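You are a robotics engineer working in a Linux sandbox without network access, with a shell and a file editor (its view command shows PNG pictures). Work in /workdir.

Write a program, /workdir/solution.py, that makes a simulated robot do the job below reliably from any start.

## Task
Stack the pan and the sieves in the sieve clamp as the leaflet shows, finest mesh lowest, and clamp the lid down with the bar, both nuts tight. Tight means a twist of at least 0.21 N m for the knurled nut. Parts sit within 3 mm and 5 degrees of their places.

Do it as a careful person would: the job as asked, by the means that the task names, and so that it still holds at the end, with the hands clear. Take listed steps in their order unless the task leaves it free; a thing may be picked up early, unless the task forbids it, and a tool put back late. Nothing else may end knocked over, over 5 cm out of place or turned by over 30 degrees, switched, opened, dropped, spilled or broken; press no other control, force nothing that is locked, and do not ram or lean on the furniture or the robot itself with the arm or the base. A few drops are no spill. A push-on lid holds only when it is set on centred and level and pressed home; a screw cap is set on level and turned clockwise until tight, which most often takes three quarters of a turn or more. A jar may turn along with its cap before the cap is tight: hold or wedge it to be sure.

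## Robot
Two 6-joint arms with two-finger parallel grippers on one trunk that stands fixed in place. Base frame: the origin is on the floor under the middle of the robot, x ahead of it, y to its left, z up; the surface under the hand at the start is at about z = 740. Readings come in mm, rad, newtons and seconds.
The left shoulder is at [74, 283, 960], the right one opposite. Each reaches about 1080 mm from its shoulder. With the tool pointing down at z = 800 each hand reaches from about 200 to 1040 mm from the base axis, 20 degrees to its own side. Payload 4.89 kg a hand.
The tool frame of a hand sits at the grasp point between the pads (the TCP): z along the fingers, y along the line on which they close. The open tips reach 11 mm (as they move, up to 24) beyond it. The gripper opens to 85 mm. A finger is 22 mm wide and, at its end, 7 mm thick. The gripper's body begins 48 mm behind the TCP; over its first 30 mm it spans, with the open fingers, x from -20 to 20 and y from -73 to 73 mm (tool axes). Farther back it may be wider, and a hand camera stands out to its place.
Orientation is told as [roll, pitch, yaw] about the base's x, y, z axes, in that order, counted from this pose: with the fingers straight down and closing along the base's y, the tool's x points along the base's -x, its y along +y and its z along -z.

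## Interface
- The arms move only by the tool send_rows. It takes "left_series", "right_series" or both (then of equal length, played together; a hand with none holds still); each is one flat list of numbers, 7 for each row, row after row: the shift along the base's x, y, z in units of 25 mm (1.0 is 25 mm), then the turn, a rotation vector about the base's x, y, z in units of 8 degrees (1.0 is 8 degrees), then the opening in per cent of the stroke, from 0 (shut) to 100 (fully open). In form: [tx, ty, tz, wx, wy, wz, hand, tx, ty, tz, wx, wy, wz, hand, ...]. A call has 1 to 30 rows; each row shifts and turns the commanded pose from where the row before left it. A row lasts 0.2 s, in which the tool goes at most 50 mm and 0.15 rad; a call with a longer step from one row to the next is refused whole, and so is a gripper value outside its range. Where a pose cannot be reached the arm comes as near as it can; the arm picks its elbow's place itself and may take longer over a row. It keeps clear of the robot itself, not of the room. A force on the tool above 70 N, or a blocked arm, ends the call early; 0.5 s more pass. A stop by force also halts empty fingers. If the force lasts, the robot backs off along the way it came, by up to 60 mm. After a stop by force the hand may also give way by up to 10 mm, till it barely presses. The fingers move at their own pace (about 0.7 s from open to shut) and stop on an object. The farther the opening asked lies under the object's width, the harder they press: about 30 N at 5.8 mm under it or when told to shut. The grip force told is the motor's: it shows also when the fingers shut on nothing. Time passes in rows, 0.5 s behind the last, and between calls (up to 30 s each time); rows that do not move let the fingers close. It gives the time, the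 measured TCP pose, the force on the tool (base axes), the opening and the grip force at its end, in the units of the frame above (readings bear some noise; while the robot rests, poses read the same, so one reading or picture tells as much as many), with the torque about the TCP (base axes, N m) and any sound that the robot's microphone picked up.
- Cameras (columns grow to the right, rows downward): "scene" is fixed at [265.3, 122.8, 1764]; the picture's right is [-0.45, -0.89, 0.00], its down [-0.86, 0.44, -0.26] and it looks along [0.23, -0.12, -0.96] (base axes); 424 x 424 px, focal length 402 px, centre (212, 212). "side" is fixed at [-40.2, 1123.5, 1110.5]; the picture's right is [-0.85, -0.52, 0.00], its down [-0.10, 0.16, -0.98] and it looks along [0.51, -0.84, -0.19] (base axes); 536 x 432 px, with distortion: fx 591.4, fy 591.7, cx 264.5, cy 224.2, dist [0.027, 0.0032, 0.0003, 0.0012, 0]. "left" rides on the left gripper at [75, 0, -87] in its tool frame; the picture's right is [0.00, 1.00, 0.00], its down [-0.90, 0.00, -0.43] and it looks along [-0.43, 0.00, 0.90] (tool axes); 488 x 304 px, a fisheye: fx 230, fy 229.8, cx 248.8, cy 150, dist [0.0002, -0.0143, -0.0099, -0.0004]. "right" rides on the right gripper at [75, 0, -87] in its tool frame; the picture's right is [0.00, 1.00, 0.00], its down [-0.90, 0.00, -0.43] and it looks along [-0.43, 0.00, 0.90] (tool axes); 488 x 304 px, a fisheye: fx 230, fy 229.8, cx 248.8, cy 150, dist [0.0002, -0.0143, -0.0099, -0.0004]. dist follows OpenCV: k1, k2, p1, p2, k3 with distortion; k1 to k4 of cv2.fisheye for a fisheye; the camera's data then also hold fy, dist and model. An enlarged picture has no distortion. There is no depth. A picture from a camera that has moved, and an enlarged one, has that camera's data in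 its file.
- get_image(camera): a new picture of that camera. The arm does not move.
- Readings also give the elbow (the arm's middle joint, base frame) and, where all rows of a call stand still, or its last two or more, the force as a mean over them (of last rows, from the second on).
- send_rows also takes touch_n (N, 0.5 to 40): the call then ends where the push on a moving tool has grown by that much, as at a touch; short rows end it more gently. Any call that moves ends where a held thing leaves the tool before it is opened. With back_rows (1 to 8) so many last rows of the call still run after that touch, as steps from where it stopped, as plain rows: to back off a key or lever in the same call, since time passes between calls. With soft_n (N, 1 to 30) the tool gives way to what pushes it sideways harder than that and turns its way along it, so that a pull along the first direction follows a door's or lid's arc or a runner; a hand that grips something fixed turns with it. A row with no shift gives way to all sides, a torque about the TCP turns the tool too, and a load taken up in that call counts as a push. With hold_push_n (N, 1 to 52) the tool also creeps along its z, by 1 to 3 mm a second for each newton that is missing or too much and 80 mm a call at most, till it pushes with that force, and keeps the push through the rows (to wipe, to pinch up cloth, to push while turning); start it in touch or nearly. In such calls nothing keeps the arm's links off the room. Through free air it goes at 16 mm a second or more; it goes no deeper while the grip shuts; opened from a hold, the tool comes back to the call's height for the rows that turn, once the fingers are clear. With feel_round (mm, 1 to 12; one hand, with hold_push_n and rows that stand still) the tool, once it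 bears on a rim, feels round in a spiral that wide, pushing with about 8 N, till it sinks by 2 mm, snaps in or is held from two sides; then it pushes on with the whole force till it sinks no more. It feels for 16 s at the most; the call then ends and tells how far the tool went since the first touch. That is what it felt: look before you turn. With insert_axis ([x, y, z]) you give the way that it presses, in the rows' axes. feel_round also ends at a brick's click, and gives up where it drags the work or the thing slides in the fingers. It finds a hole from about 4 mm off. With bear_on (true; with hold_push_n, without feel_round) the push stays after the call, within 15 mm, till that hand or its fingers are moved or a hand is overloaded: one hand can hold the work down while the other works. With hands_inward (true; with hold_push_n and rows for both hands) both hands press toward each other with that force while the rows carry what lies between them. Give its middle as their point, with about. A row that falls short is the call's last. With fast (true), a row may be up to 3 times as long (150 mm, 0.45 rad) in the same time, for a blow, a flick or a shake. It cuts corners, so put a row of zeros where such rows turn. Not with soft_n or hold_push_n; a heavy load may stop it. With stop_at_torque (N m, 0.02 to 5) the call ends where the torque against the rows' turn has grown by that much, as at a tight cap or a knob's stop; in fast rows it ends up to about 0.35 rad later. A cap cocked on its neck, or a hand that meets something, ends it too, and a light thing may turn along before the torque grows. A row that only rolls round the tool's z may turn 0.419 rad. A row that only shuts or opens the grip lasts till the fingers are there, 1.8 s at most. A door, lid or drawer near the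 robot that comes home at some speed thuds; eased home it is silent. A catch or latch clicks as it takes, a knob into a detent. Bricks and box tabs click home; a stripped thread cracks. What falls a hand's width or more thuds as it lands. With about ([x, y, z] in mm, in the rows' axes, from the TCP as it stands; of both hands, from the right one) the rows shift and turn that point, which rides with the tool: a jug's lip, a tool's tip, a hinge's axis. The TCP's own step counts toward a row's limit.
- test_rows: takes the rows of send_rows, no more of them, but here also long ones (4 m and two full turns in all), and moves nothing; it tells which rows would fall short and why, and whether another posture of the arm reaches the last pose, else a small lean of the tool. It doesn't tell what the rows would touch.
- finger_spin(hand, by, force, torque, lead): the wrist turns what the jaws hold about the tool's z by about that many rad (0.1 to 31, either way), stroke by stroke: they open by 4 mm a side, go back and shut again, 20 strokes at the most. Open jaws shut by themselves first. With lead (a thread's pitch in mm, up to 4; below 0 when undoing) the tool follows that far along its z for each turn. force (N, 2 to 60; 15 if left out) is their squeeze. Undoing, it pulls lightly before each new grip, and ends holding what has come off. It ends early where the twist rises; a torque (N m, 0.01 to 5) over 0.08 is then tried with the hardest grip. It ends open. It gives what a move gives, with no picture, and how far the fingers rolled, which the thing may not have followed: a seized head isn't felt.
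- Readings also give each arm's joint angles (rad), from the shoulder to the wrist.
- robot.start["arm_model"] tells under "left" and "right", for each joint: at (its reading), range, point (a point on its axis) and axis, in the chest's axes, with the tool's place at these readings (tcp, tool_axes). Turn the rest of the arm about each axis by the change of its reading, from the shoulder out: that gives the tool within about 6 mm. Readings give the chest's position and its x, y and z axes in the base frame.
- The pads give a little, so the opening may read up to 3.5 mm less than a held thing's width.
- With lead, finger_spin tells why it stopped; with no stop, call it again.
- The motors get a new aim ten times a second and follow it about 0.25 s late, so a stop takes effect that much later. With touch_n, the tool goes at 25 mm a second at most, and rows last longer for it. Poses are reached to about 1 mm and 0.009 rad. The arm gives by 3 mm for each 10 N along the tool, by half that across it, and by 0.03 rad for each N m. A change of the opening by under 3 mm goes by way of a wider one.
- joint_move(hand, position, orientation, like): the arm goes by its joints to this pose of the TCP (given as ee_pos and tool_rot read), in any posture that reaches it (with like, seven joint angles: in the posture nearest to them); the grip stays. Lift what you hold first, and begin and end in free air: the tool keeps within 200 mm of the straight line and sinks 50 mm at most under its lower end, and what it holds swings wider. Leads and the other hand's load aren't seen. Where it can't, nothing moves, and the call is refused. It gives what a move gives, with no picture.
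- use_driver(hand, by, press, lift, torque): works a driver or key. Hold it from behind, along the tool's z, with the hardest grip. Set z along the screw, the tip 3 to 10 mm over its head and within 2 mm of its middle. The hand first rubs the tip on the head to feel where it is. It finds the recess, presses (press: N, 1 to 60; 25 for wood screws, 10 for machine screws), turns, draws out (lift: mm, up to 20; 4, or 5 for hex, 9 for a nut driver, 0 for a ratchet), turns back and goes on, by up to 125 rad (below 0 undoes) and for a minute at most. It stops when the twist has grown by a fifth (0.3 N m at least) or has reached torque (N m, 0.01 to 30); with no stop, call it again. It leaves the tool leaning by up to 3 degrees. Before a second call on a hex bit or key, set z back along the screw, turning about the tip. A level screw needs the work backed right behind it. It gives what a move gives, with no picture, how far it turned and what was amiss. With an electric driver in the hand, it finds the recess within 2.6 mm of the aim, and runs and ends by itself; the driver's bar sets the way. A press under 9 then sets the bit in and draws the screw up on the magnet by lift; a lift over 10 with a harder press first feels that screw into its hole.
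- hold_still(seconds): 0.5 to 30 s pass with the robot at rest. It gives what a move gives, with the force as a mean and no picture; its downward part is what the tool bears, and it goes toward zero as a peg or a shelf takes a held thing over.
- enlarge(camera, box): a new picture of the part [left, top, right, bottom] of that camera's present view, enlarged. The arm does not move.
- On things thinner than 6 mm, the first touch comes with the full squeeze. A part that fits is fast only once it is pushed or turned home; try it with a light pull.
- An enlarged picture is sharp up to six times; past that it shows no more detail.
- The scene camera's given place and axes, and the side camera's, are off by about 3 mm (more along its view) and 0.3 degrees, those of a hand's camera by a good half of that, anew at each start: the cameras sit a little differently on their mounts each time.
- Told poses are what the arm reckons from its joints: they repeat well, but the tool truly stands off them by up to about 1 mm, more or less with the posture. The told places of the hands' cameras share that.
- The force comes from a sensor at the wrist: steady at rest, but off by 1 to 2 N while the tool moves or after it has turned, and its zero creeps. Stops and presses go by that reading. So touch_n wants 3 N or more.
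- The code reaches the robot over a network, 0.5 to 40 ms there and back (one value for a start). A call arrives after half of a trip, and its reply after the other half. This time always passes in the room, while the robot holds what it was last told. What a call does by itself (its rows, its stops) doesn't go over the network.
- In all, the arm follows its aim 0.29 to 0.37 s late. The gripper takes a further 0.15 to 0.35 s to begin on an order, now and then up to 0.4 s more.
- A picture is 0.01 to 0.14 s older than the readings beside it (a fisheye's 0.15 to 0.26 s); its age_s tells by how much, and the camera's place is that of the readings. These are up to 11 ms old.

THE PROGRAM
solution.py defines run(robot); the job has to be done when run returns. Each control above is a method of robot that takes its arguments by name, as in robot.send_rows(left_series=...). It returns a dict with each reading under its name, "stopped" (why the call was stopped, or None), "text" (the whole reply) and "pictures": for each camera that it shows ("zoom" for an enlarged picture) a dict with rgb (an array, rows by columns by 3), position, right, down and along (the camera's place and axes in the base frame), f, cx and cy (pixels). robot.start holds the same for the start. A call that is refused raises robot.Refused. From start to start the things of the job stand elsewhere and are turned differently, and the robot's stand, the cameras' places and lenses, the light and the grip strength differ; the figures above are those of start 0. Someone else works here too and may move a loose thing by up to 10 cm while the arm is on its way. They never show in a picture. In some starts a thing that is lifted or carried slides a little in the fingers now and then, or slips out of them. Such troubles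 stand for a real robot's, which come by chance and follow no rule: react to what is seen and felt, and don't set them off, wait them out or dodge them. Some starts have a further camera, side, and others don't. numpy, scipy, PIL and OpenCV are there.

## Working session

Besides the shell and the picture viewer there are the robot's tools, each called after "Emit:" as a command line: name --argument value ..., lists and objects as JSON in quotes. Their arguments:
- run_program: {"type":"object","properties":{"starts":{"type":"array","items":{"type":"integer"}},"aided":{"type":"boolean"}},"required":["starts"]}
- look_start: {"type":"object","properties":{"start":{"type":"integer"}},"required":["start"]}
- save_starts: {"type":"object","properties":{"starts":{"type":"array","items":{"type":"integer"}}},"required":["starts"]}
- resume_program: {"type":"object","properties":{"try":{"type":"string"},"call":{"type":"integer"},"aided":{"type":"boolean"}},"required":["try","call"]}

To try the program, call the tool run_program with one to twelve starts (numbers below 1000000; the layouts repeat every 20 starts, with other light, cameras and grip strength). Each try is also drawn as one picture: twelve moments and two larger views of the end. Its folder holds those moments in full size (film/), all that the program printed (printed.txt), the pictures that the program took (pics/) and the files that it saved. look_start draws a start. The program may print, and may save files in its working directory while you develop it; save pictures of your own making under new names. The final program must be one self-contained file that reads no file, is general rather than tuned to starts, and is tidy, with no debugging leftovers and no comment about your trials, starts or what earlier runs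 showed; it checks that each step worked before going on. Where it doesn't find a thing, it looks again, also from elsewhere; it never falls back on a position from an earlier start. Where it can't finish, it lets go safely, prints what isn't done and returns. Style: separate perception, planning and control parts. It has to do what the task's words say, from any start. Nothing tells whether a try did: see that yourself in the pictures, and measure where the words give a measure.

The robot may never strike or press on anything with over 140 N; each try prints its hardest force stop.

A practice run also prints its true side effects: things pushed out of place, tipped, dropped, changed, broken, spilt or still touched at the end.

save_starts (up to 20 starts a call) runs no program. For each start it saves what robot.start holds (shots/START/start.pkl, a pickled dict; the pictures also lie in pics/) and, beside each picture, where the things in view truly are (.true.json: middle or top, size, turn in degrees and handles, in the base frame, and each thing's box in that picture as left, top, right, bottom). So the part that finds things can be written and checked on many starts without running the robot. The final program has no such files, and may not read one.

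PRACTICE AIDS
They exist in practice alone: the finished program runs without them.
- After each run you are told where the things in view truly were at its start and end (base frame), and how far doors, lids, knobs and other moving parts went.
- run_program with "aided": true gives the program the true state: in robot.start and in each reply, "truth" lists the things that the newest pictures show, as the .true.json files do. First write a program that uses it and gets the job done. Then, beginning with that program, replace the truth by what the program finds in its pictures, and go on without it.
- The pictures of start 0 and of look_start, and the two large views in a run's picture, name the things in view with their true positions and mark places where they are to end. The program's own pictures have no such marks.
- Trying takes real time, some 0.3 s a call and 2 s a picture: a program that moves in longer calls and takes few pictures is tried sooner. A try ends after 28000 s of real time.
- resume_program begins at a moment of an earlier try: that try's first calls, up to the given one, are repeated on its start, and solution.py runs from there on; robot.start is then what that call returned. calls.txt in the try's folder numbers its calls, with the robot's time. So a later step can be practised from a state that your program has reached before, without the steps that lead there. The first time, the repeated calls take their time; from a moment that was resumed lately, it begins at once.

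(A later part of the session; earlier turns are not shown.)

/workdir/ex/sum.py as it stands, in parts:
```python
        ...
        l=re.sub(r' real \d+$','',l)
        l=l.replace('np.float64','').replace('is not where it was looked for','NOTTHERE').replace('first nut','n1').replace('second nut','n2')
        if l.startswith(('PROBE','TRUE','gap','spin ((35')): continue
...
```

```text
truly, at the start (base frame, mm): sieve clamp middle [684.0, -178.0, 843.0], turned -95.0 degrees; sieve pan middle [785.0, -408.0, 758.0], turned -7.0 degrees; purple sieve middle [772.0, 48.0, 758.0], turned 150.0 degrees; blue sieve middle [781.0, 272.0, 754.0], turned -112.0 degrees; green sieve middle [623.0, -474.0, 758.0], turned 93.0 degrees; yellow sieve middle [562.0, 76.0, 758.0], turned -139.0 degrees; orange sieve middle [891.0, 166.0, 756.0], turned -23.0 degrees; red sieve middle [546.0, -146.0, 754.0], turned 124.0 degrees; sieve lid middle [690.0, 172.0, 761.0], turned -94.0 degrees; clamp bar middle [454.0, -386.0, 753.0], turned -38.0 degrees; knurled nut middle [794.0, -241.0, 748.0], turned -82.0 degrees; knurled nut middle [695.0, -510.0, 752.0], turned 15.0 degrees; sieve clamp tray middle [658.0, -436.0, 746.0], turned -92.0 degrees; sieve tray middle [686.0, 116.0, 745.0], turned -94.0 degrees
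truly, at the end (base frame, mm): sieve clamp middle [684.0, -178.0, 843.0], turned -95.0 degrees; sieve pan middle [685.0, -178.0, 772.0], turned 84.0 degrees; purple sieve middle [684.0, -178.0, 794.0], turned 86.0 degrees; blue sieve middle [685.0, -178.0, 816.0], turned -95.0 degrees; green sieve middle [685.0, -178.0, 838.0], turned 86.0 degrees; yellow sieve middle [684.0, -178.0, 860.0], turned -96.0 degrees; orange sieve middle [684.0, -178.0, 882.0], turned -94.0 degrees; red sieve middle [684.0, -178.0, 904.0], turned 86.0 degrees; sieve lid middle [684.0, -178.0, 929.0], turned -95.0 degrees; clamp bar middle [684.0, -177.0, 927.0], turned -95.0 degrees; knurled nut middle [690.0, -116.0, 941.0], turned -55.0 degrees; knurled nut middle [678.0, -240.0, 941.0], turned -23.0 degrees
w 90 tilt 0.1 F[-0.3, 1.3, -0.4] w 44.4 t 947.9   err [ 0.2 -0.5 -0.3]
Done.
END real 1731 cpu 94
                                                                                                                                                                                                                                                                                                                                                                                                                                                                                                                                                                                                                                                                                                                                                                                                                                                                                                                                                                                                                                                                                                                                                                                                                                                                                                                                                                                                                                                                                                                                                         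                                                                                                                                                                                                                                                                                                                                                                                                                                                                                                                                                                                                                                                                                                                                                                                                                                                                                                                                       .

start 217: the program ran to its end; ended at 970 s after 285 calls; force stops 0; side effects: none; picture: runs/028_start217/film.png
truly, at the start (base frame, mm): sieve clamp middle [665.0, -80.0, 843.0], turned 13.0 degrees; sieve pan middle [471.0, -122.0, 754.0], turned -75.0 degrees; purple sieve middle [735.0, 199.0, 758.0], turned -67.0 degrees; blue sieve middle [479.0, 21.0, 754.0], turned -85.0 degrees; green sieve middle [760.0, -411.0, 758.0], turned 29.0 degrees; yellow sieve middle [727.0, 72.0, 756.0], turned 32.0 degrees; orange sieve middle [740.0, 308.0, 758.0], turned -176.0 degrees; red sieve middle [520.0, 174.0, 758.0], turned -90.0 degrees; sieve lid middle [527.0, 279.0, 761.0], turned 135.0 degrees; clamp bar middle [505.0, -357.0, 759.0], turned 28.0 degrees; knurled nut middle [792.0, -245.0, 752.0], turned 85.0 degrees; knurled nut middle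 [367.0, -259.0, 748.0], turned -89.0 degrees; sieve tray middle [628.0, 230.0, 745.0], turned -90.0 degrees; sieve clamp tray middle [642.0, -327.0, 746.0], turned -93.0 degrees
truly, at the end (base frame, mm): sieve clamp middle [665.0, -80.0, 843.0], turned 13.0 degrees; sieve pan middle [665.0, -80.0, 772.0], turned 12.0 degrees; purple sieve middle [665.0, -80.0, 794.0], turned -167.0 degrees; blue sieve middle [666.0, -81.0, 816.0], turned -168.0 degrees; green sieve middle [666.0, -80.0, 838.0], turned 12.0 degrees; yellow sieve middle [665.0, -80.0, 860.0], turned 13.0 degrees; orange sieve middle [665.0, -81.0, 882.0], turned -167.0 degrees; red sieve middle [665.0, -81.0, 904.0], turned 14.0 degrees; sieve lid middle [665.0, -81.0, 929.0], turned 102.0 degrees; clamp bar middle [665.0, -80.0, 927.0], turned 14.0 degrees; knurled nut middle [725.0, -66.0, 941.0], turned 101.0 degrees; knurled nut middle [605.0, -94.0, 941.0], turned -154.0 degrees; sieve clamp tray middle [642.0, -327.0, 746.0], turned -93.0 degrees
] yaw 90 tilt 0.2 F[0.3, -0.7, 1.2] w 44.0 t 970.4   err [0.3 0.9 0.8]
Done.
END real 1801 cpu 93
                                                                                                                                                                                                                                                                                                                                                                                                                                                                                                                                                                                                                                                                                                                                                                                                                                                                                                                                                                                                                                                                                                                                                                                                                                                                                                          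                                                                                                                                                                                                                                                                                                                                                                                                                                                                                                                                                                                                                                                                                                                                                                                                                                                                                                                                                                                                                                                                                                                                                                                      .

start 218: the program ran to its end; ended at 985 s after 290 calls; force stops 0; side effects: none; picture: runs/028_start218/film.png
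truly, at the start (base frame, mm): sieve clamp middle [721.0, -39.0, 843.0], turned 45.0 degrees; sieve pan middle [748.0, -379.0, 758.0], turned -57.0 degrees; purple sieve middle [785.0, 181.0, 758.0], turned -95.0 degrees; blue sieve middle [603.0, 171.0, 758.0], turned 130.0 degrees; green sieve middle [782.0, -251.0, 758.0], turned -15.0 degrees; yellow sieve middle [532.0, -17.0, 754.0], turned -60.0 degrees; orange sieve middle [803.0, 276.0, 758.0], turned -90.0 degrees; red sieve middle [408.0, 107.0, 754.0], turned 135.0 degrees; sieve lid middle [695.0, 276.0, 761.0], turned -90.0 degrees; clamp bar middle [551.0, -234.0, 758.0], turned 91.0 degrees; knurled nut middle [653.0, -350.0, 752.0], turned 76.0 degrees; knurled nut middle [956.0, -331.0, 748.0], turned 16.0 degrees; sieve clamp tray middle [673.0, -333.0, 746.0], turned -91.0 degrees; sieve tray middle [695.0, 220.0, 745.0], turned -90.0 degrees; sieve stack leaflet middle [975.0, -55.0, 873.0], turned -90.0 degrees
truly, at the end (base frame, mm): sieve clamp middle [721.0, -39.0, 843.0], turned 44.0 degrees; sieve pan middle [722.0, -39.0, 772.0], turned 44.0 degrees; purple sieve middle [721.0, -39.0, 794.0], turned -137.0 degrees; blue sieve middle [722.0, -39.0, 816.0], turned 45.0 degrees; green sieve middle [722.0, -40.0, 838.0], turned 45.0 degrees; yellow sieve middle [722.0, -39.0, 860.0], turned -136.0 degrees; orange sieve middle [721.0, -39.0, 882.0], turned -136.0 degrees; red sieve middle [721.0, -39.0, 904.0], turned 44.0 degrees; sieve lid middle [722.0, -39.0, 929.0], turned -136.0 degrees; clamp bar middle [721.0, -40.0, 927.0], turned -136.0 degrees; knurled nut middle [677.0, -83.0, 941.0], turned -5.0 degrees; knurled nut middle [766.0, 4.0, 941.0], turned 137.0 degrees
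w 90 tilt 0.2 F[-0.2, 0.3, -0.2] w 44.4 t 984.7   err [-0.1  0.5 -1.1]
Done.
END real 1759 cpu 95
                                                                                                                                                                                                                                                                                                                                                                                                                                                                                                                                                                                                                                                                                                                                                                                                                                                                                                                                                                                                                                                                                                                                                                                                                                                                                                                                                                                                                                                                                                                                                                                                                                                                                                                                                                                                                                                                                                                                                                                                                                                                                                                                                                                                                                                                                                                                                                                              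                                                                                                  .

start 219: the program ran to its end; ended at 1456 s after 407 calls; force stops 0; side effects: none; picture: runs/028_start219/film.png
truly, at the start (base frame, mm): sieve clamp middle [669.0, -33.0, 843.0], turned -127.0 degrees; sieve pan middle [695.0, -274.0, 758.0], turned -90.0 degrees; purple sieve middle [818.0, 28.0, 754.0], turned -179.0 degrees; blue sieve middle [567.0, 284.0, 758.0], turned 119.0 degrees; green sieve middle [803.0, -274.0, 758.0], turned -90.0 degrees; yellow sieve middle [649.0, 154.0, 758.0], turned -107.0 degrees; orange sieve middle [775.0, 154.0, 758.0], turned 31.0 degrees; red sieve middle [498.0, 19.0, 754.0], turned 28.0 degrees; sieve lid middle [681.0, 287.0, 761.0], turned -98.0 degrees; clamp bar middle [566.0, -296.0, 759.0], turned 12.0 degrees; knurled nut middle [458.0, -223.0, 748.0], turned 92.0 degrees; knurled nut middle [625.0, -172.0, 748.0], turned -73.0 degrees; sieve clamp tray middle [695.0, -330.0, 746.0], turned -90.0 degrees; sieve tray middle [673.0, 232.0, 745.0], turned -98.0 degrees; sieve stack leaflet middle [976.0, -79.0, 873.0], turned -91.0 degrees
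truly, at the end (base frame, mm): sieve clamp middle [659.0, -56.0, 843.0], turned -150.0 degrees; sieve pan middle [658.0, -55.0, 772.0], turned -150.0 degrees; purple sieve middle [659.0, -56.0, 794.0], turned -149.0 degrees; blue sieve middle [658.0, -56.0, 816.0], turned 31.0 degrees; green sieve middle [659.0, -56.0, 838.0], turned 29.0 degrees; yellow sieve middle [659.0, -56.0, 860.0], turned -150.0 degrees; orange sieve middle [659.0, -56.0, 882.0], turned 30.0 degrees; red sieve middle [659.0, -56.0, 904.0], turned 29.0 degrees; sieve lid middle [659.0, -56.0, 929.0], turned -158.0 degrees; clamp bar middle [658.0, -55.0, 927.0], turned 30.0 degrees; knurled nut middle [605.0, -87.0, 941.0], turned -26.0 degrees; knurled nut middle [712.0, -24.0, 942.0], turned -3.0 degrees
 39.9 t 1456.0   err [ 0.   0.2 -0.6]
Not done: the second nut is not tight
END real 3243 cpu 153
                                                                                                                                                                                                                                                                                                                                                                                                                                                                                                                                                                                                                                                                                                                                                                                                                                                                                                                                                                                                                                                                                                                                                                                                                                                                                                                                                                                                                                                                                                                                                                  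                                                                                                                                                                                                                                                                                                                                                                                                                                                                                                                                                                                                                                                                                                                                                                                                                                                                                                                              .

start 220: the program ran to its end; ended at 1051 s after 319 calls; force stops 0; side effects: none; picture: runs/028_start220/film.png
truly, at the start (base frame, mm): sieve clamp middle [544.0, 64.0, 843.0], turned 77.0 degrees; sieve pan middle [645.0, -146.0, 758.0], turned 95.0 degrees; purple sieve middle [763.0, 249.0, 758.0], turned -92.0 degrees; blue sieve middle [531.0, 230.0, 758.0], turned -149.0 degrees; green sieve middle [769.0, -184.0, 758.0], turned -9.0 degrees; yellow sieve middle [655.0, 253.0, 758.0], turned -92.0 degrees; orange sieve middle [536.0, 387.0, 758.0], turned -6.0 degrees; red sieve middle [703.0, 79.0, 754.0], turned 107.0 degrees; sieve lid middle [661.0, 381.0, 761.0], turned 111.0 degrees; clamp bar middle [455.0, -200.0, 753.0], turned -171.0 degrees; knurled nut middle [622.0, -241.0, 752.0], turned -103.0 degrees; knurled nut middle [624.0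, -302.0, 752.0], turned -47.0 degrees; sieve clamp tray middle [663.0, -211.0, 746.0], turned -84.0 degrees; sieve tray middle [658.0, 309.0, 745.0], turned -92.0 degrees
truly, at the end (base frame, mm): sieve clamp middle [544.0, 64.0, 843.0], turned 78.0 degrees; sieve pan middle [545.0, 63.0, 772.0], turned 78.0 degrees; purple sieve middle [545.0, 63.0, 794.0], turned -103.0 degrees; blue sieve middle [546.0, 63.0, 816.0], turned 78.0 degrees; green sieve middle [546.0, 63.0, 838.0], turned -102.0 degrees; yellow sieve middle [545.0, 64.0, 860.0], turned -104.0 degrees; orange sieve middle [545.0, 63.0, 882.0], turned 76.0 degrees; red sieve middle [545.0, 63.0, 904.0], turned 79.0 degrees; sieve lid middle [545.0, 64.0, 929.0], turned 98.0 degrees; clamp bar middle [545.0, 64.0, 927.0], turned 78.0 degrees; knurled nut middle [558.0, 124.0, 941.0], turned -52.0 degrees; knurled nut middle [531.0, 3.0, 941.0], turned -45.0 degrees; sieve clamp tray middle [663.0, -211.0, 746.0], turned -84.0 degrees
0 tilt 0.1 F[-0.2, -0.1, -0.1] w 44.0 t 1051.3   err [ 0.5  0.3 -0.6]
Done.
END real 1777 cpu 161
                                                                                                                                                                                                                                                                                                                                                                                                                                                                                                                                                                                                                                                                                                                                                                                                                                                                                                                                                                                                                                                                                                                                                                                                                                                                                                                               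                                                                                                                                                                                                                                                                                                                                                                                                                                                                                                                                                                                                                                                                                                                                                                                                                                                                                                                                                                                                                                                                                                                                                                 .

start 221: the program ran to its end; ended at 981 s after 300 calls; force stops 0; side effects: none; picture: runs/028_start221/film.png
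truly, at the start (base frame, mm): sieve clamp middle [536.0, -152.0, 843.0], turned -30.0 degrees; sieve pan middle [741.0, -110.0, 754.0], turned -18.0 degrees; purple sieve middle [862.0, -60.0, 754.0], turned 168.0 degrees; blue sieve middle [545.0, 264.0, 756.0], turned 66.0 degrees; green sieve middle [749.0, -328.0, 758.0], turned -117.0 degrees; yellow sieve middle [669.0, 135.0, 758.0], turned 179.0 degrees; orange sieve middle [819.0, 147.0, 758.0], turned 32.0 degrees; red sieve middle [517.0, 104.0, 754.0], turned -159.0 degrees; sieve lid middle [624.0, -4.0, 757.0], turned -177.0 degrees; clamp bar middle [838.0, -521.0, 753.0], turned 10.0 degrees; knurled nut middle [841.0, -365.0, 752.0], turned 177.0 degrees; knurled nut middle [921.0, -453.0, 751.0], turned 58.0 degrees; sieve clamp tray middle [745.0, -380.0, 746.0], turned -90.0 degrees; sieve tray middle [745.0, 170.0, 745.0], turned -90.0 degrees
truly, at the end (base frame, mm): sieve clamp middle [536.0, -152.0, 843.0], turned -31.0 degrees; sieve pan middle [536.0, -151.0, 772.0], turned -30.0 degrees; purple sieve middle [537.0, -152.0, 794.0], turned 150.0 degrees; blue sieve middle [536.0, -152.0, 816.0], turned 148.0 degrees; green sieve middle [537.0, -152.0, 838.0], turned -31.0 degrees; yellow sieve middle [536.0, -152.0, 860.0], turned 150.0 degrees; orange sieve middle [535.0, -152.0, 882.0], turned -32.0 degrees; red sieve middle [536.0, -152.0, 904.0], turned 148.0 degrees; sieve lid middle [535.0, -152.0, 929.0], turned 152.0 degrees; clamp bar middle [536.0, -151.0, 927.0], turned -30.0 degrees; knurled nut middle [483.0, -120.0, 941.0], turned 123.0 degrees; knurled nut middle [589.0, -183.0, 941.0], turned 76.0 degrees
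 yaw 90 tilt 0.3 F[1.1, 1.3, -0.8] w 44.0 t 981.2   err [0.1 0.8 1. ]
Done.
END real 1693 cpu 106
                                                                                                                                                                                                                                                                                                                                                                                                                                                                                                                                                                                                                                                                                                                                                                                                                                                                                                                                                                                                                                                                                                                                                                                                                                                                                                                                                                                                                                                                                                                                                                                                                                                                                                                                                                                                                                                                                                                                                                                                                                                                                                                                                                                                                                                                                                                                                                                              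                                                                                                  .

start 222: the program ran to its end; ended at 1109 s after 330 calls; force stops 0; side effects: none; picture: runs/028_start222/film.png
truly, at the start (base frame, mm): sieve clamp middle [775.0, -102.0, 843.0], turned 109.0 degrees; sieve pan middle [518.0, -319.0, 754.0], turned 71.0 degrees; purple sieve middle [760.0, 229.0, 758.0], turned -176.0 degrees; blue sieve middle [637.0, 226.0, 758.0], turned -90.0 degrees; green sieve middle [853.0, -324.0, 758.0], turned -90.0 degrees; yellow sieve middle [555.0, -70.0, 754.0], turned -54.0 degrees; orange sieve middle [1030.0, 231.0, 754.0], turned -84.0 degrees; red sieve middle [741.0, 124.0, 758.0], turned 4.0 degrees; sieve lid middle [447.0, 65.0, 757.0], turned 76.0 degrees; clamp bar middle [732.0, -237.0, 746.0], turned 2.0 degrees; knurled nut middle [679.0, -336.0, 752.0], turned 40.0 degrees; knurled nut middle [870.0, -407.0, 752.0], turned 74.0 degrees; sieve tray middle [745.0, 170.0, 745.0], turned -90.0 degrees; sieve clamp tray middle [745.0, -380.0, 746.0], turned -90.0 degrees
truly, at the end (base frame, mm): sieve clamp middle [775.0, -102.0, 843.0], turned 109.0 degrees; sieve pan middle [775.0, -102.0, 772.0], turned 108.0 degrees; purple sieve middle [774.0, -102.0, 794.0], turned 109.0 degrees; blue sieve middle [775.0, -102.0, 816.0], turned -73.0 degrees; green sieve middle [774.0, -102.0, 838.0], turned -70.0 degrees; yellow sieve middle [773.0, -103.0, 860.0], turned -70.0 degrees; orange sieve middle [773.0, -103.0, 882.0], turned -72.0 degrees; red sieve middle [773.0, -103.0, 904.0], turned -71.0 degrees; sieve lid middle [773.0, -103.0, 929.0], turned 50.0 degrees; clamp bar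 middle [775.0, -101.0, 927.0], turned -72.0 degrees; knurled nut middle [795.0, -160.0, 941.0], turned 80.0 degrees; knurled nut middle [755.0, -43.0, 941.0], turned 17.0 degrees
aw 90 tilt 0.1 F[-1.7, 0.3, -0.5] w 44.3 t 1108.9   err [1.5 0.3 0.1]
Done.
END real 1903 cpu 117
                                                                                                                                                                                                                                                                                                                                                                                                                                                                                                                                                                                                                                                                                                                                                                                                                                                                                                                                                                                                                                                                                                                                                                                                                                                                                                                                                                                                                                                                                                                                                                                                                                                                                                                                                                                                                                                                                                                                                                                                                                                                                                                                                                                                          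                                                                                                                                                                                                                                                                                      .
```

```bash
cd /workdir; cp -r src v/src_028; awk '/^install first nut/{f=1} f' runs/028_start219/printed.txt | grep -vE "^\s+(open|hold)" | sed 's/np.float64//g; s/stopped in row/row/; s/the torque grew.*//' | cut -c1-140 | head -90
```

```text
install first nut real 793
pick first nut real 793
    go 3 l [ 553.6 -169.6  859.5] yaw 4 tilt 0.0 F[-2.3, 0.7, 1.4] w 39.7 t 494.1   err [0.7 0.3 0.5]
  fit#80 inspect NUT p[ 624.9 -173.2  755.9] d[ 2.1 -7.5 -3.1] tilt 2.2 yaw 0.0 sup 1.00/127 3.1s
    go 3 l [ 624.4 -173.2  811.1] yaw -50 tilt 0.2 F[-2.5, 0.4, 1.6] w 40.3 t 506.4   err [-0.5 -0.  -0. ]
  fit#81 refit<hover NUT p[ 624.5 -173.3  756.4] d[-0.4 -0.1  0.5] tilt 0.1 yaw 0.0 sup 1.00/125 0.3s
    go 1 l [ 624.  -173.   801.7] yaw -50 tilt 0.3 F[-2.5, 0.8, 2.7] w 40.3 t 508.4   err [-0.5  0.3  0.1]
    feel l [ 625.  -173.4  766.8] yaw -50 tilt 0.3 F[0.1, 1.0, 0.1] w 40.3 t 511.0  
    go 1 l [ 625.6 -172.6  811.1] yaw -50 tilt 0.3 F[-0.6, 1.0, -1.4] w 29.6 t 514.4   err [-0.2  0.4 -0.7]
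  fit#82 measure_hold<g NUT p[ -0.3  -0.1 -10.7] d[-0.3 -0.1 -0.5] tilt 1.7 yaw 50.0 sup 0.99/87 0.1s
insert left real 820
    go 3 l [ 705.7   14.6 1008.6] yaw -42 tilt 0.3 F[0.9, -0.3, -1.7] w 29.6 t 519.2   err [-0.8 -0.7 -0.1]
  fit#83 refit<check_clamp CLAMP+ p[668.  -34.1 758. ] d[-0.8  0.   0. ] tilt 0.0 yaw 53.1 sup 0.94/218 0.3s
  fit#84 sight<check_clamp ROD_TIP_IN_BAR p[705.6  15.4 946. ] d[ 0.3 -0.1  0. ] tilt 0.0 yaw 53.1 sup 0.84/121 0.1s
    go 1 l [ 706.6   15.3 1007.2] yaw -42 tilt 0.2 F[-0.2, -0.3, -1.4] w 29.6 t 521.3   err [ 0.8 -0.1  0.2]
  fit#85 measure_hold<g NUT p[ -0.3  -0.1 -10.6] d[-0.   0.   0.1] tilt 1.7 yaw 50.0 sup 1.00/88 0.2s
  fit#86 sight<sight_seat ROD_TIP_IN_BAR p[705.9  15.4 946. ] d[ 0.3 -0.1  0. ] tilt 0.0 yaw 53.1 sup 0.91/121 0.1s
  offset [ 0.3 -0.1  0. ]
    go 2 l [706.4  15.4 976.6] yaw -42 tilt 0.5 F[0.0, 0.1, -1.5] w 29.6 t 523.8   err [ 0.3  0.2 -0.3]
    feel l [706.5  14.6 967.1] yaw -42 tilt 0.5 F[1.3, -0.1, 0.3] w 29.6 t 525.3 row 4 (left hand): the force on the tool changed by as much
    press {} l [706.5  14.6 967. ] yaw -42 tilt 0.6 F[-0.4, 0.8, 7.5] w 29.6 t 526.9   
    spin (35.18583772020568,) (35.186, False) l [705.9  15.6 960.4] yaw -138 tilt 1.1 F[-0.9, 1.0, 0.7] w 44.3 t 675.1  
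    go 2 l [ 706.3   14.4 1004.2] yaw -42 tilt 0.4 F[1.2, 0.3, -0.7] w 44.3 t 679.9   err [ 0.2 -0.3 -0.5]
  fit#87 find_nut<g NUT p[705.6  15.4 950.3] d[ 0.  -0.  -3.4] tilt 0.0 yaw 53.1 sup 1.00/124 0.1s
  gap 0.3
install second nut real 1390
pick second nut real 1390
    go 3 l [ 409.3 -171.   859.2] yaw -48 tilt 0.2 F[0.0, 0.6, 0.0] w 44.3 t 686.0   err [-0.5  0.2  0.2]
  fit#88 inspect NUT p[ 457.  -223.8  756.2] d[ 0.5 -0.4 -2.8] tilt 2.3 yaw -0.0 sup 0.98/127 2.4s
    go 3 l [ 456.8 -223.5  811.3] yaw -50 tilt 0.3 F[0.6, 0.3, 0.3] w 40.3 t 695.7   err [-0.2  0.3 -0.1]
  fit#89 refit<hover NUT p[ 456.8 -223.8  756.6] d[-0.3 -0.   0.4] tilt 0.3 yaw -0.0 sup 1.00/125 0.2s
    go 1 l [ 457.8 -224.1  802.1] yaw -50 tilt 0.2 F[0.9, 0.5, 0.1] w 40.3 t 697.6   err [ 1.  -0.3  0.3]
    feel l [ 457.1 -224.3  767.2] yaw -50 tilt 0.2 F[-1.2, 0.0, 0.7] w 40.3 t 700.3  
    go 1 l [ 456.4 -223.6  811.6] yaw -50 tilt 0.2 F[-0.9, 0.3, -1.4] w 29.6 t 703.7   err [-0.7  0.6 -0.7]
  fit#90 measure_hold<g NUT p[  0.3  -0.  -10.9] d[ 0.3 -0.  -0.7] tilt 1.7 yaw 50.0 sup 1.00/87 0.1s
insert left real 1410
    go 3 l [ 630.6  -83.6 1008.9] yaw -42 tilt 0.5 F[-0.6, 0.2, -1.0] w 29.6 t 708.0   err [-0.3 -0.1 -0. ]
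  fit#91 refit<check_clamp CLAMP+ p[668.1 -33.8 758. ] d[-0.2  0.3  0. ] tilt 0.0 yaw 53.2 sup 0.86/222 0.3s
  fit#92 sight<check_clamp ROD_TIP_IN_BAR p[631.3 -83.5 946. ] d[ 0.4 -0.1  0. ] tilt 0.0 yaw 53.2 sup 0.87/121 0.1s
    go 1 l [ 631.1  -83.3 1007.4] yaw -42 tilt 0.3 F[-0.6, 0.5, -0.5] w 29.6 t 710.1   err [-0.1  0.   0.2]
  fit#93 measure_hold<g NUT p[  0.5  -0.1 -11.3] d[ 0.2 -0.  -0.4] tilt 1.5 yaw 50.0 sup 1.00/88 0.2s
  fit#94 sight<sight_seat ROD_TIP_IN_BAR p[631.2 -83.5 946. ] d[-0.2  0.   0. ] tilt 0.0 yaw 53.2 sup 0.88/121 0.1s
  offset [-0.2  0.   0. ]
    go 2 l [631.  -83.6 977.4] yaw -42 tilt 0.3 F[-0.4, -0.3, -0.7] w 29.6 t 712.6   err [ 0.1 -0.5 -0.2]
    feel l [631.2 -83.5 967.2] yaw -42 tilt 0.3 F[0.6, 0.3, -0.1] w 29.6 t 714.1 row 4 (left hand): the force on the tool changed by as much
    press {} l [631.2 -83.5 966.7] yaw -42 tilt 0.4 F[-0.1, 0.9, 7.5] w 29.6 t 715.8   
    spin (35.18583772020568,) (35.185, False) l [630.7 -83.5 960.4] yaw -137 tilt 0.3 F[-1.5, 1.2, 1.0] w 44.3 t 866.5  
    go 2 l [ 630.6  -83.4 1004.4] yaw -42 tilt 0.2 F[-0.7, 0.2, -0.2] w 44.3 t 871.4   err [-0.4 -0.   0. ]
  fit#95 find_nut<g NUT p[630.6 -83.4 950. ] d[-0.7  0.1 -3.7] tilt 0.0 yaw 53.2 sup 1.00/125 0.3s
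  gap -0.0
tighten second nut real 1684
    go 3 l [ 631.8  -83.4 1004.7] yaw -37 tilt 0.2 F[0.0, 0.5, -0.4] w 40.3 t 875.3   err [0.5 0.1 0.2]
  fit#96 find_nut<g NUT p[630.8 -83.3 950.2] d[-0.6  0.2 -3.4] tilt 0.0 yaw 53.2 sup 1.00/125 0.4s
  gap 0.2
    go 1 l [630.7 -83.3 979.8] yaw -37 tilt 0.2 F[0.3, -0.2, -0.9] w 40.3 t 877.2   err [-0.1  0.  -0.6]
    feel l [630.8 -83.4 960.6] yaw -37 tilt 0.2 F[-0.1, 0.1, 0.7] w 40.3 t 879.0  
    spin ((8.711238955273265), 0.25) (3.456, True) l [631.  -83.4 959.2] yaw -24 tilt 0.2 F[-0.6, -0.3, 0.2] w 45.1 t 906.2 the twist at the
    go 1 l [630.8 -83.4 960.2] yaw 3 tilt 0.2 F[0.5, -0.6, -0.2] w 45.1 t 908.4   err [ 0.  -0.1 -0.2]
    twist 0.4 False (0.25, 0.09, 68, None, 20.9)
    go 1 l [630.4 -83.6 960.6] yaw 3 tilt 0.2 F[0.6, 0.3, -0.4] w 44.7 t 922.0   err [-0.4 -0.3  0.2]
    twist 0.4 False (0.41, 0.12, 68, None, 21.0)
    go 1 l [630.6 -83.6 960.3] yaw 3 tilt 0.3 F[0.6, 0.3, -0.3] w 45.6 t 938.2   err [-0.2 -0.3 -0.1]
    twist 0.35 False (0.44, 0.16, 69, None, 21.2)
    go 1 l [630.6 -83.4 960.4] yaw 3 tilt 0.2 F[-2.0, -1.2, 0.0] w 45.6 t 952.3   err [-0.2 -0.1 -0. ]
    twist 0.3 False (0.4, 0.14, 69, None, 20.8)
    go 1 l [630.5 -83.3 960.5] yaw 3 tilt 0.1 F[0.6, -0.2, 0.8] w 45.6 t 966.6   err [-0.3  0.   0.1]
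    twist 0.27 False (0.38, 0.03, 69, None, 20.8)
    go 1 l [631.4 -83.3 960.8] yaw 3 tilt 0.1 F[-0.5, 0.0, -0.1] w 45.6 t 983.2   err [0.6 0.  0.4]
    twist 0.24 False (0.31, -0.05, 69, None, 20.9)
    go 1 l [ 631.3  -83.3 1005.1] yaw -66 tilt 0.0 F[-0.8, 0.4, 1.4] w 45.6 t 997.7   err [0.2 0.8 1. ]
  fit#97 find_nut<g NUT p[630.6 -83.5 949.3] d[-0.7  0.1 -4.3] tilt 0.0 yaw 53.2 sup 1.00/125 0.2s
  gap -0.7
second nut: the second nut is not tight on the bar
back_off real 2081
    go 1 l [ 631.5  -83.4 1029.9] yaw -66 tilt 0.0 F[-1.3, 1.1, 1.4] w 45.6 t 999.9   err [ 0.2 -0.1 -0.2]
tighten second nut real 2082
    go 3 l [ 631.3  -83.5 1004.6] yaw -36 tilt 0.2 F[-0.9, -0.1, 1.7] w 40.3 t 1004.2   err [-0.   0.   0.1]
  fit#98 find_nut<g NUT p[630.4 -83.6 949.4] d[-0.9 -0.  -4.2] tilt 0.0 yaw 53.2 sup 1.00/125 0.1s
  gap -0.6
    go 1 l [630.  -83.4 979.8] yaw -37 tilt 0.3 F[-0.5, 0.0, 1.2] w 40.3 t 1006.0   err [-0.4  0.2  0.2]
    feel l [631.6 -83.3 959.5] yaw -37 tilt 0.3 F[-0.1, -0.2, 0.1] w 40.3 t 1008.0  
    spin (7.5398223686155035, 0.25) (7.54, False) l [629.8 -84.  958.2] yaw -124 tilt 0.5 F[-1.1, -0.3, 1.5] w 44.1 t 1064.5  
    go 1 l [630.1 -84.  960.6] yaw 3 tilt 0.3 F[0.9, -0.4, -0.9] w 44.1 t 1069.5   err [-0.3 -0.4  1. ]
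    twist 0.4 False (0.36, -0.07, 69, None, 20.3)
    go 1 l [630.2 -83.4 960.3] yaw 3 tilt 0.1 F[-0.9, -0.3, -0.4] w 44.1 t 1083.0   err [-0.2  0.2  0.7]
    twist 0.4 False (0.36, -0.03, 68, None, 20.2)
    go 1 l [630.5 -83.8 959.1] yaw 3 tilt 0.1 F[0.4, 0.2, -0.1] w 44.1 t 1097.2   err [ 0.1 -0.2 -0.5]
    twist 0.35 False (0.31, -0.02, 69, None, 20.9)
    go 1 l [630.2 -83.7 960.2] yaw 3 tilt 0.3 F[0.1, 0.2, -0.3] w 44.1 t 1111.7   err [-0.2 -0.1  0.6]
    twist 0.3 False (0.24, 0.0, 69, None, 21.1)
```

```bash
cd /workdir; wc -l src/*.py; cat src/60_hand.py
```

```text
  216 src/10_geometry.py
  140 src/20_shapes.py
  235 src/30_fit.py
  153 src/40_survey.py
  411 src/50_planning.py
  158 src/60_hand.py
  445 src/70_job.py
 1758 total
# ======================================================================================
# Control: one hand
# ======================================================================================

class Setback(Exception):
    """A step did not work; it may be tried again."""


class Hand:
    """Moves one arm and takes its camera's pictures."""
    RESTS = {"left": Frame.upright(250, 500, 900, -np.pi / 2), "right": Frame.upright(250, -286, 900, np.pi / 2)}
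    SETTLING_ROWS = 3
    STROKE = 1.2    # of one slow turn of a nut

    def __init__(self, robot, side):
        start = robot.start
        self.robot, self.side, self.reading = robot, side, start
        chest = Frame(np.array(start["chest position"]), np.array(start["chest axes"]).T)
        self.arm = Arm(start["arm_model"][side], chest)
        self.rest = self.RESTS[side]
        self.lens = View(start["pictures"][side])
        self.lens.camera = self.pose.inverse() @ self.lens.camera
        self.opening = FULL_OPENING
        self.load = None    # the name of the held part
        self.hold = None    # its frame in the hand

    @property
    def pose(self):
        angles = self.reading[self.side + "_tool_rot"]
        return Frame(np.array(self.reading[self.side + "_ee_pos"]), Rotation.from_euler("xyz", angles).as_matrix())

    @property
    def width(self):
        return self.reading[self.side + "_width"]

    @property
    def torque(self):
        """About the vertical; positive while the hand turns something clockwise."""
        return self.reading[self.side + "_torque"][2]

    @property
    def held(self):
        return self.pose @ self.hold

    @property
    def eye(self):
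        return self.pose.to_world(self.lens.camera.p)

    def body(self):
        balls = gripper_balls(self.width)
        return np.vstack([balls, load_balls(KINDS[self.load], self.hold)]) if self.load else balls

    def send(self, steps, **options):
        """Run steps of [shift, turn] as rows. Returns why the robot stopped early, if it did."""
        grip = 100 * self.opening / FULL_OPENING
        rows = [[*(step[:3] / 25), *(step[3:] / (8 * DEG)), grip] for step in steps]
        for first in range(0, len(rows), 30):
            series = [float(value) for row in rows[first:first + 30] for value in row]
            self.reading = self.robot.send_rows(**{self.side + "_series": series}, **options)
            if self.load and self.width < KINDS[self.load].width - 6:
                name, self.load = self.load, None
                raise Setback(f"the {name} left the fingers")
            if self.reading["stopped"]:
                return self.reading["stopped"]
        return None

    def go(self, *corners, stride=40.0):
        """Go through these poses in straight lines, and come to rest at the last."""
        steps = []
        for start, goal in zip((self.pose, *corners), corners):
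            p, R = self.arm.sweep(start, goal, stride, 0.13)
            turns = Rotation.from_matrix(R[1:] @ R[:-1].transpose(0, 2, 1)).as_rotvec()
            steps += [*np.hstack([np.diff(p, axis=0), turns]), np.zeros(6)]
        stopped = self.send(steps + [np.zeros(6)] * self.SETTLING_ROWS)
        if stopped:
            raise Setback(f"the {self.side} arm was stopped: {stopped}")

    def travel(self, goal, obstacles):
        """Go to a pose by a way that keeps off the obstacles."""
        for _ in range(3):
            corners = Planner(self.arm, self.body(), obstacles).route(self.pose, goal)
            if corners is None:
                raise Setback(f"the {self.side} arm has no free way")
            self.go(*corners)
            if self.is_at(goal):
                return
        raise Setback(f"the {self.side} arm fell short")

    def is_at(self, pose):
        error = pose.inverse() @ self.pose
        return np.linalg.norm(error.p) < 4 and Rotation.from_matrix(error.R).magnitude() < 0.03

    def feel(self, shift, force):
        """Move slowly by this shift, or until the hand touches something with this force."""
        count = int(np.linalg.norm(shift) / 4) + 1
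        self.send([np.append(shift / count, [0, 0, 0])] * count + [np.zeros(6)], touch_n=force)

    def press(self, force, shift=(0, 0, 0), **options):
        """Push along the fingers with this force, while sliding by the shift."""
        count = max(5, int(np.linalg.norm(shift) / 3))
        self.send([np.append(shift, [0, 0, 0]) / count] * count, hold_push_n=force, **options)

    def set_opening(self, opening):
        changed = opening != self.opening or abs(opening - self.width) > 2
        self.opening, self.load = opening, None
        if changed:
            self.send([np.zeros(6)])

    def picture(self, box):
        reply = self.robot.enlarge(camera=self.side, box=[int(side) for side in box])
        return reply["pictures"]["zoom"]

    def look(self, points, radius, blockers=()):
        """An enlarged view of everything within this radius of the points."""
        around = np.reshape(points, (-1, 1, 3)) + radius * np.vstack([ring(1, 0, 12), UP, -UP])
        uv = self.lens.project(self.pose.to_local(around.reshape(-1, 3)))
        half = np.clip(np.ptp(uv, axis=0).max() / 2, 41, self.lens.size.min() / 2 - 1)
        middle = np.clip((uv.min(0) + uv.max(0)) / 2, half, self.lens.size - half)
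        blockers = [*blockers, (gripper_shape(self.width), self.pose)]
        return View(self.picture([*(middle - half), *(middle + half)]), self.pose @ self.lens.camera, blockers)

    def calibrate(self):
        """Find how the camera sits on the hand from how the open fingers appear in its picture."""
        self.set_opening(FULL_OPENING)
        view = self.look(self.pose.raised(20).p, 55)
        view.blockers = []
        fit = fit_shape(OPEN_FINGERS, self.pose, [view], leeway(xy=4, z=6, tilt=0.006, yaw=0.006))
        if fit.good(0.7):
            self.lens.camera = fit.frame.inverse() @ view.camera
        return fit.good(0.7)

    def spin(self, angle, torque=None):
        """Screw down what is between the fingers. Returns how far they rolled, and whether it is tight."""
        self.load, rolled = None, 0.0
        options = {"torque": torque} if torque else {}
        while angle - rolled > 0.3:
            self.reading = self.robot.finger_spin(hand=self.side, by=float(min(angle - rolled, 30)),
                                                  lead=THREAD_PITCH, **options)
            self.opening, stopped = self.width, self.reading["stopped"] or ""
            rolled += self.reading.get("fingers rolled", 0.0)
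            if "twist" in stopped:
                return rolled, True
            if stopped or self.reading.get("fingers rolled", 0.0) < 0.05:
                raise Setback(f"the nut could not be turned: {stopped}")
        return rolled, False

    def twist(self, point, torque):
        """With the TCP at this point, shut and turn slowly clockwise. Returns whether that took this torque."""
        opening = self.opening
        self.go(Frame.upright(*point, self.arm.azimuth(point) + self.STROKE / 2))
        unloaded = self.torque
        self.set_opening(0)
        rise = max(torque - (self.torque - unloaded), 0.05)
        stopped = self.send([np.append([0, 0, 0], -UP * self.STROKE / 30)] * 30, stop_at_torque=rise)
        self.set_opening(opening)
        return "torque" in (stopped or "")
```

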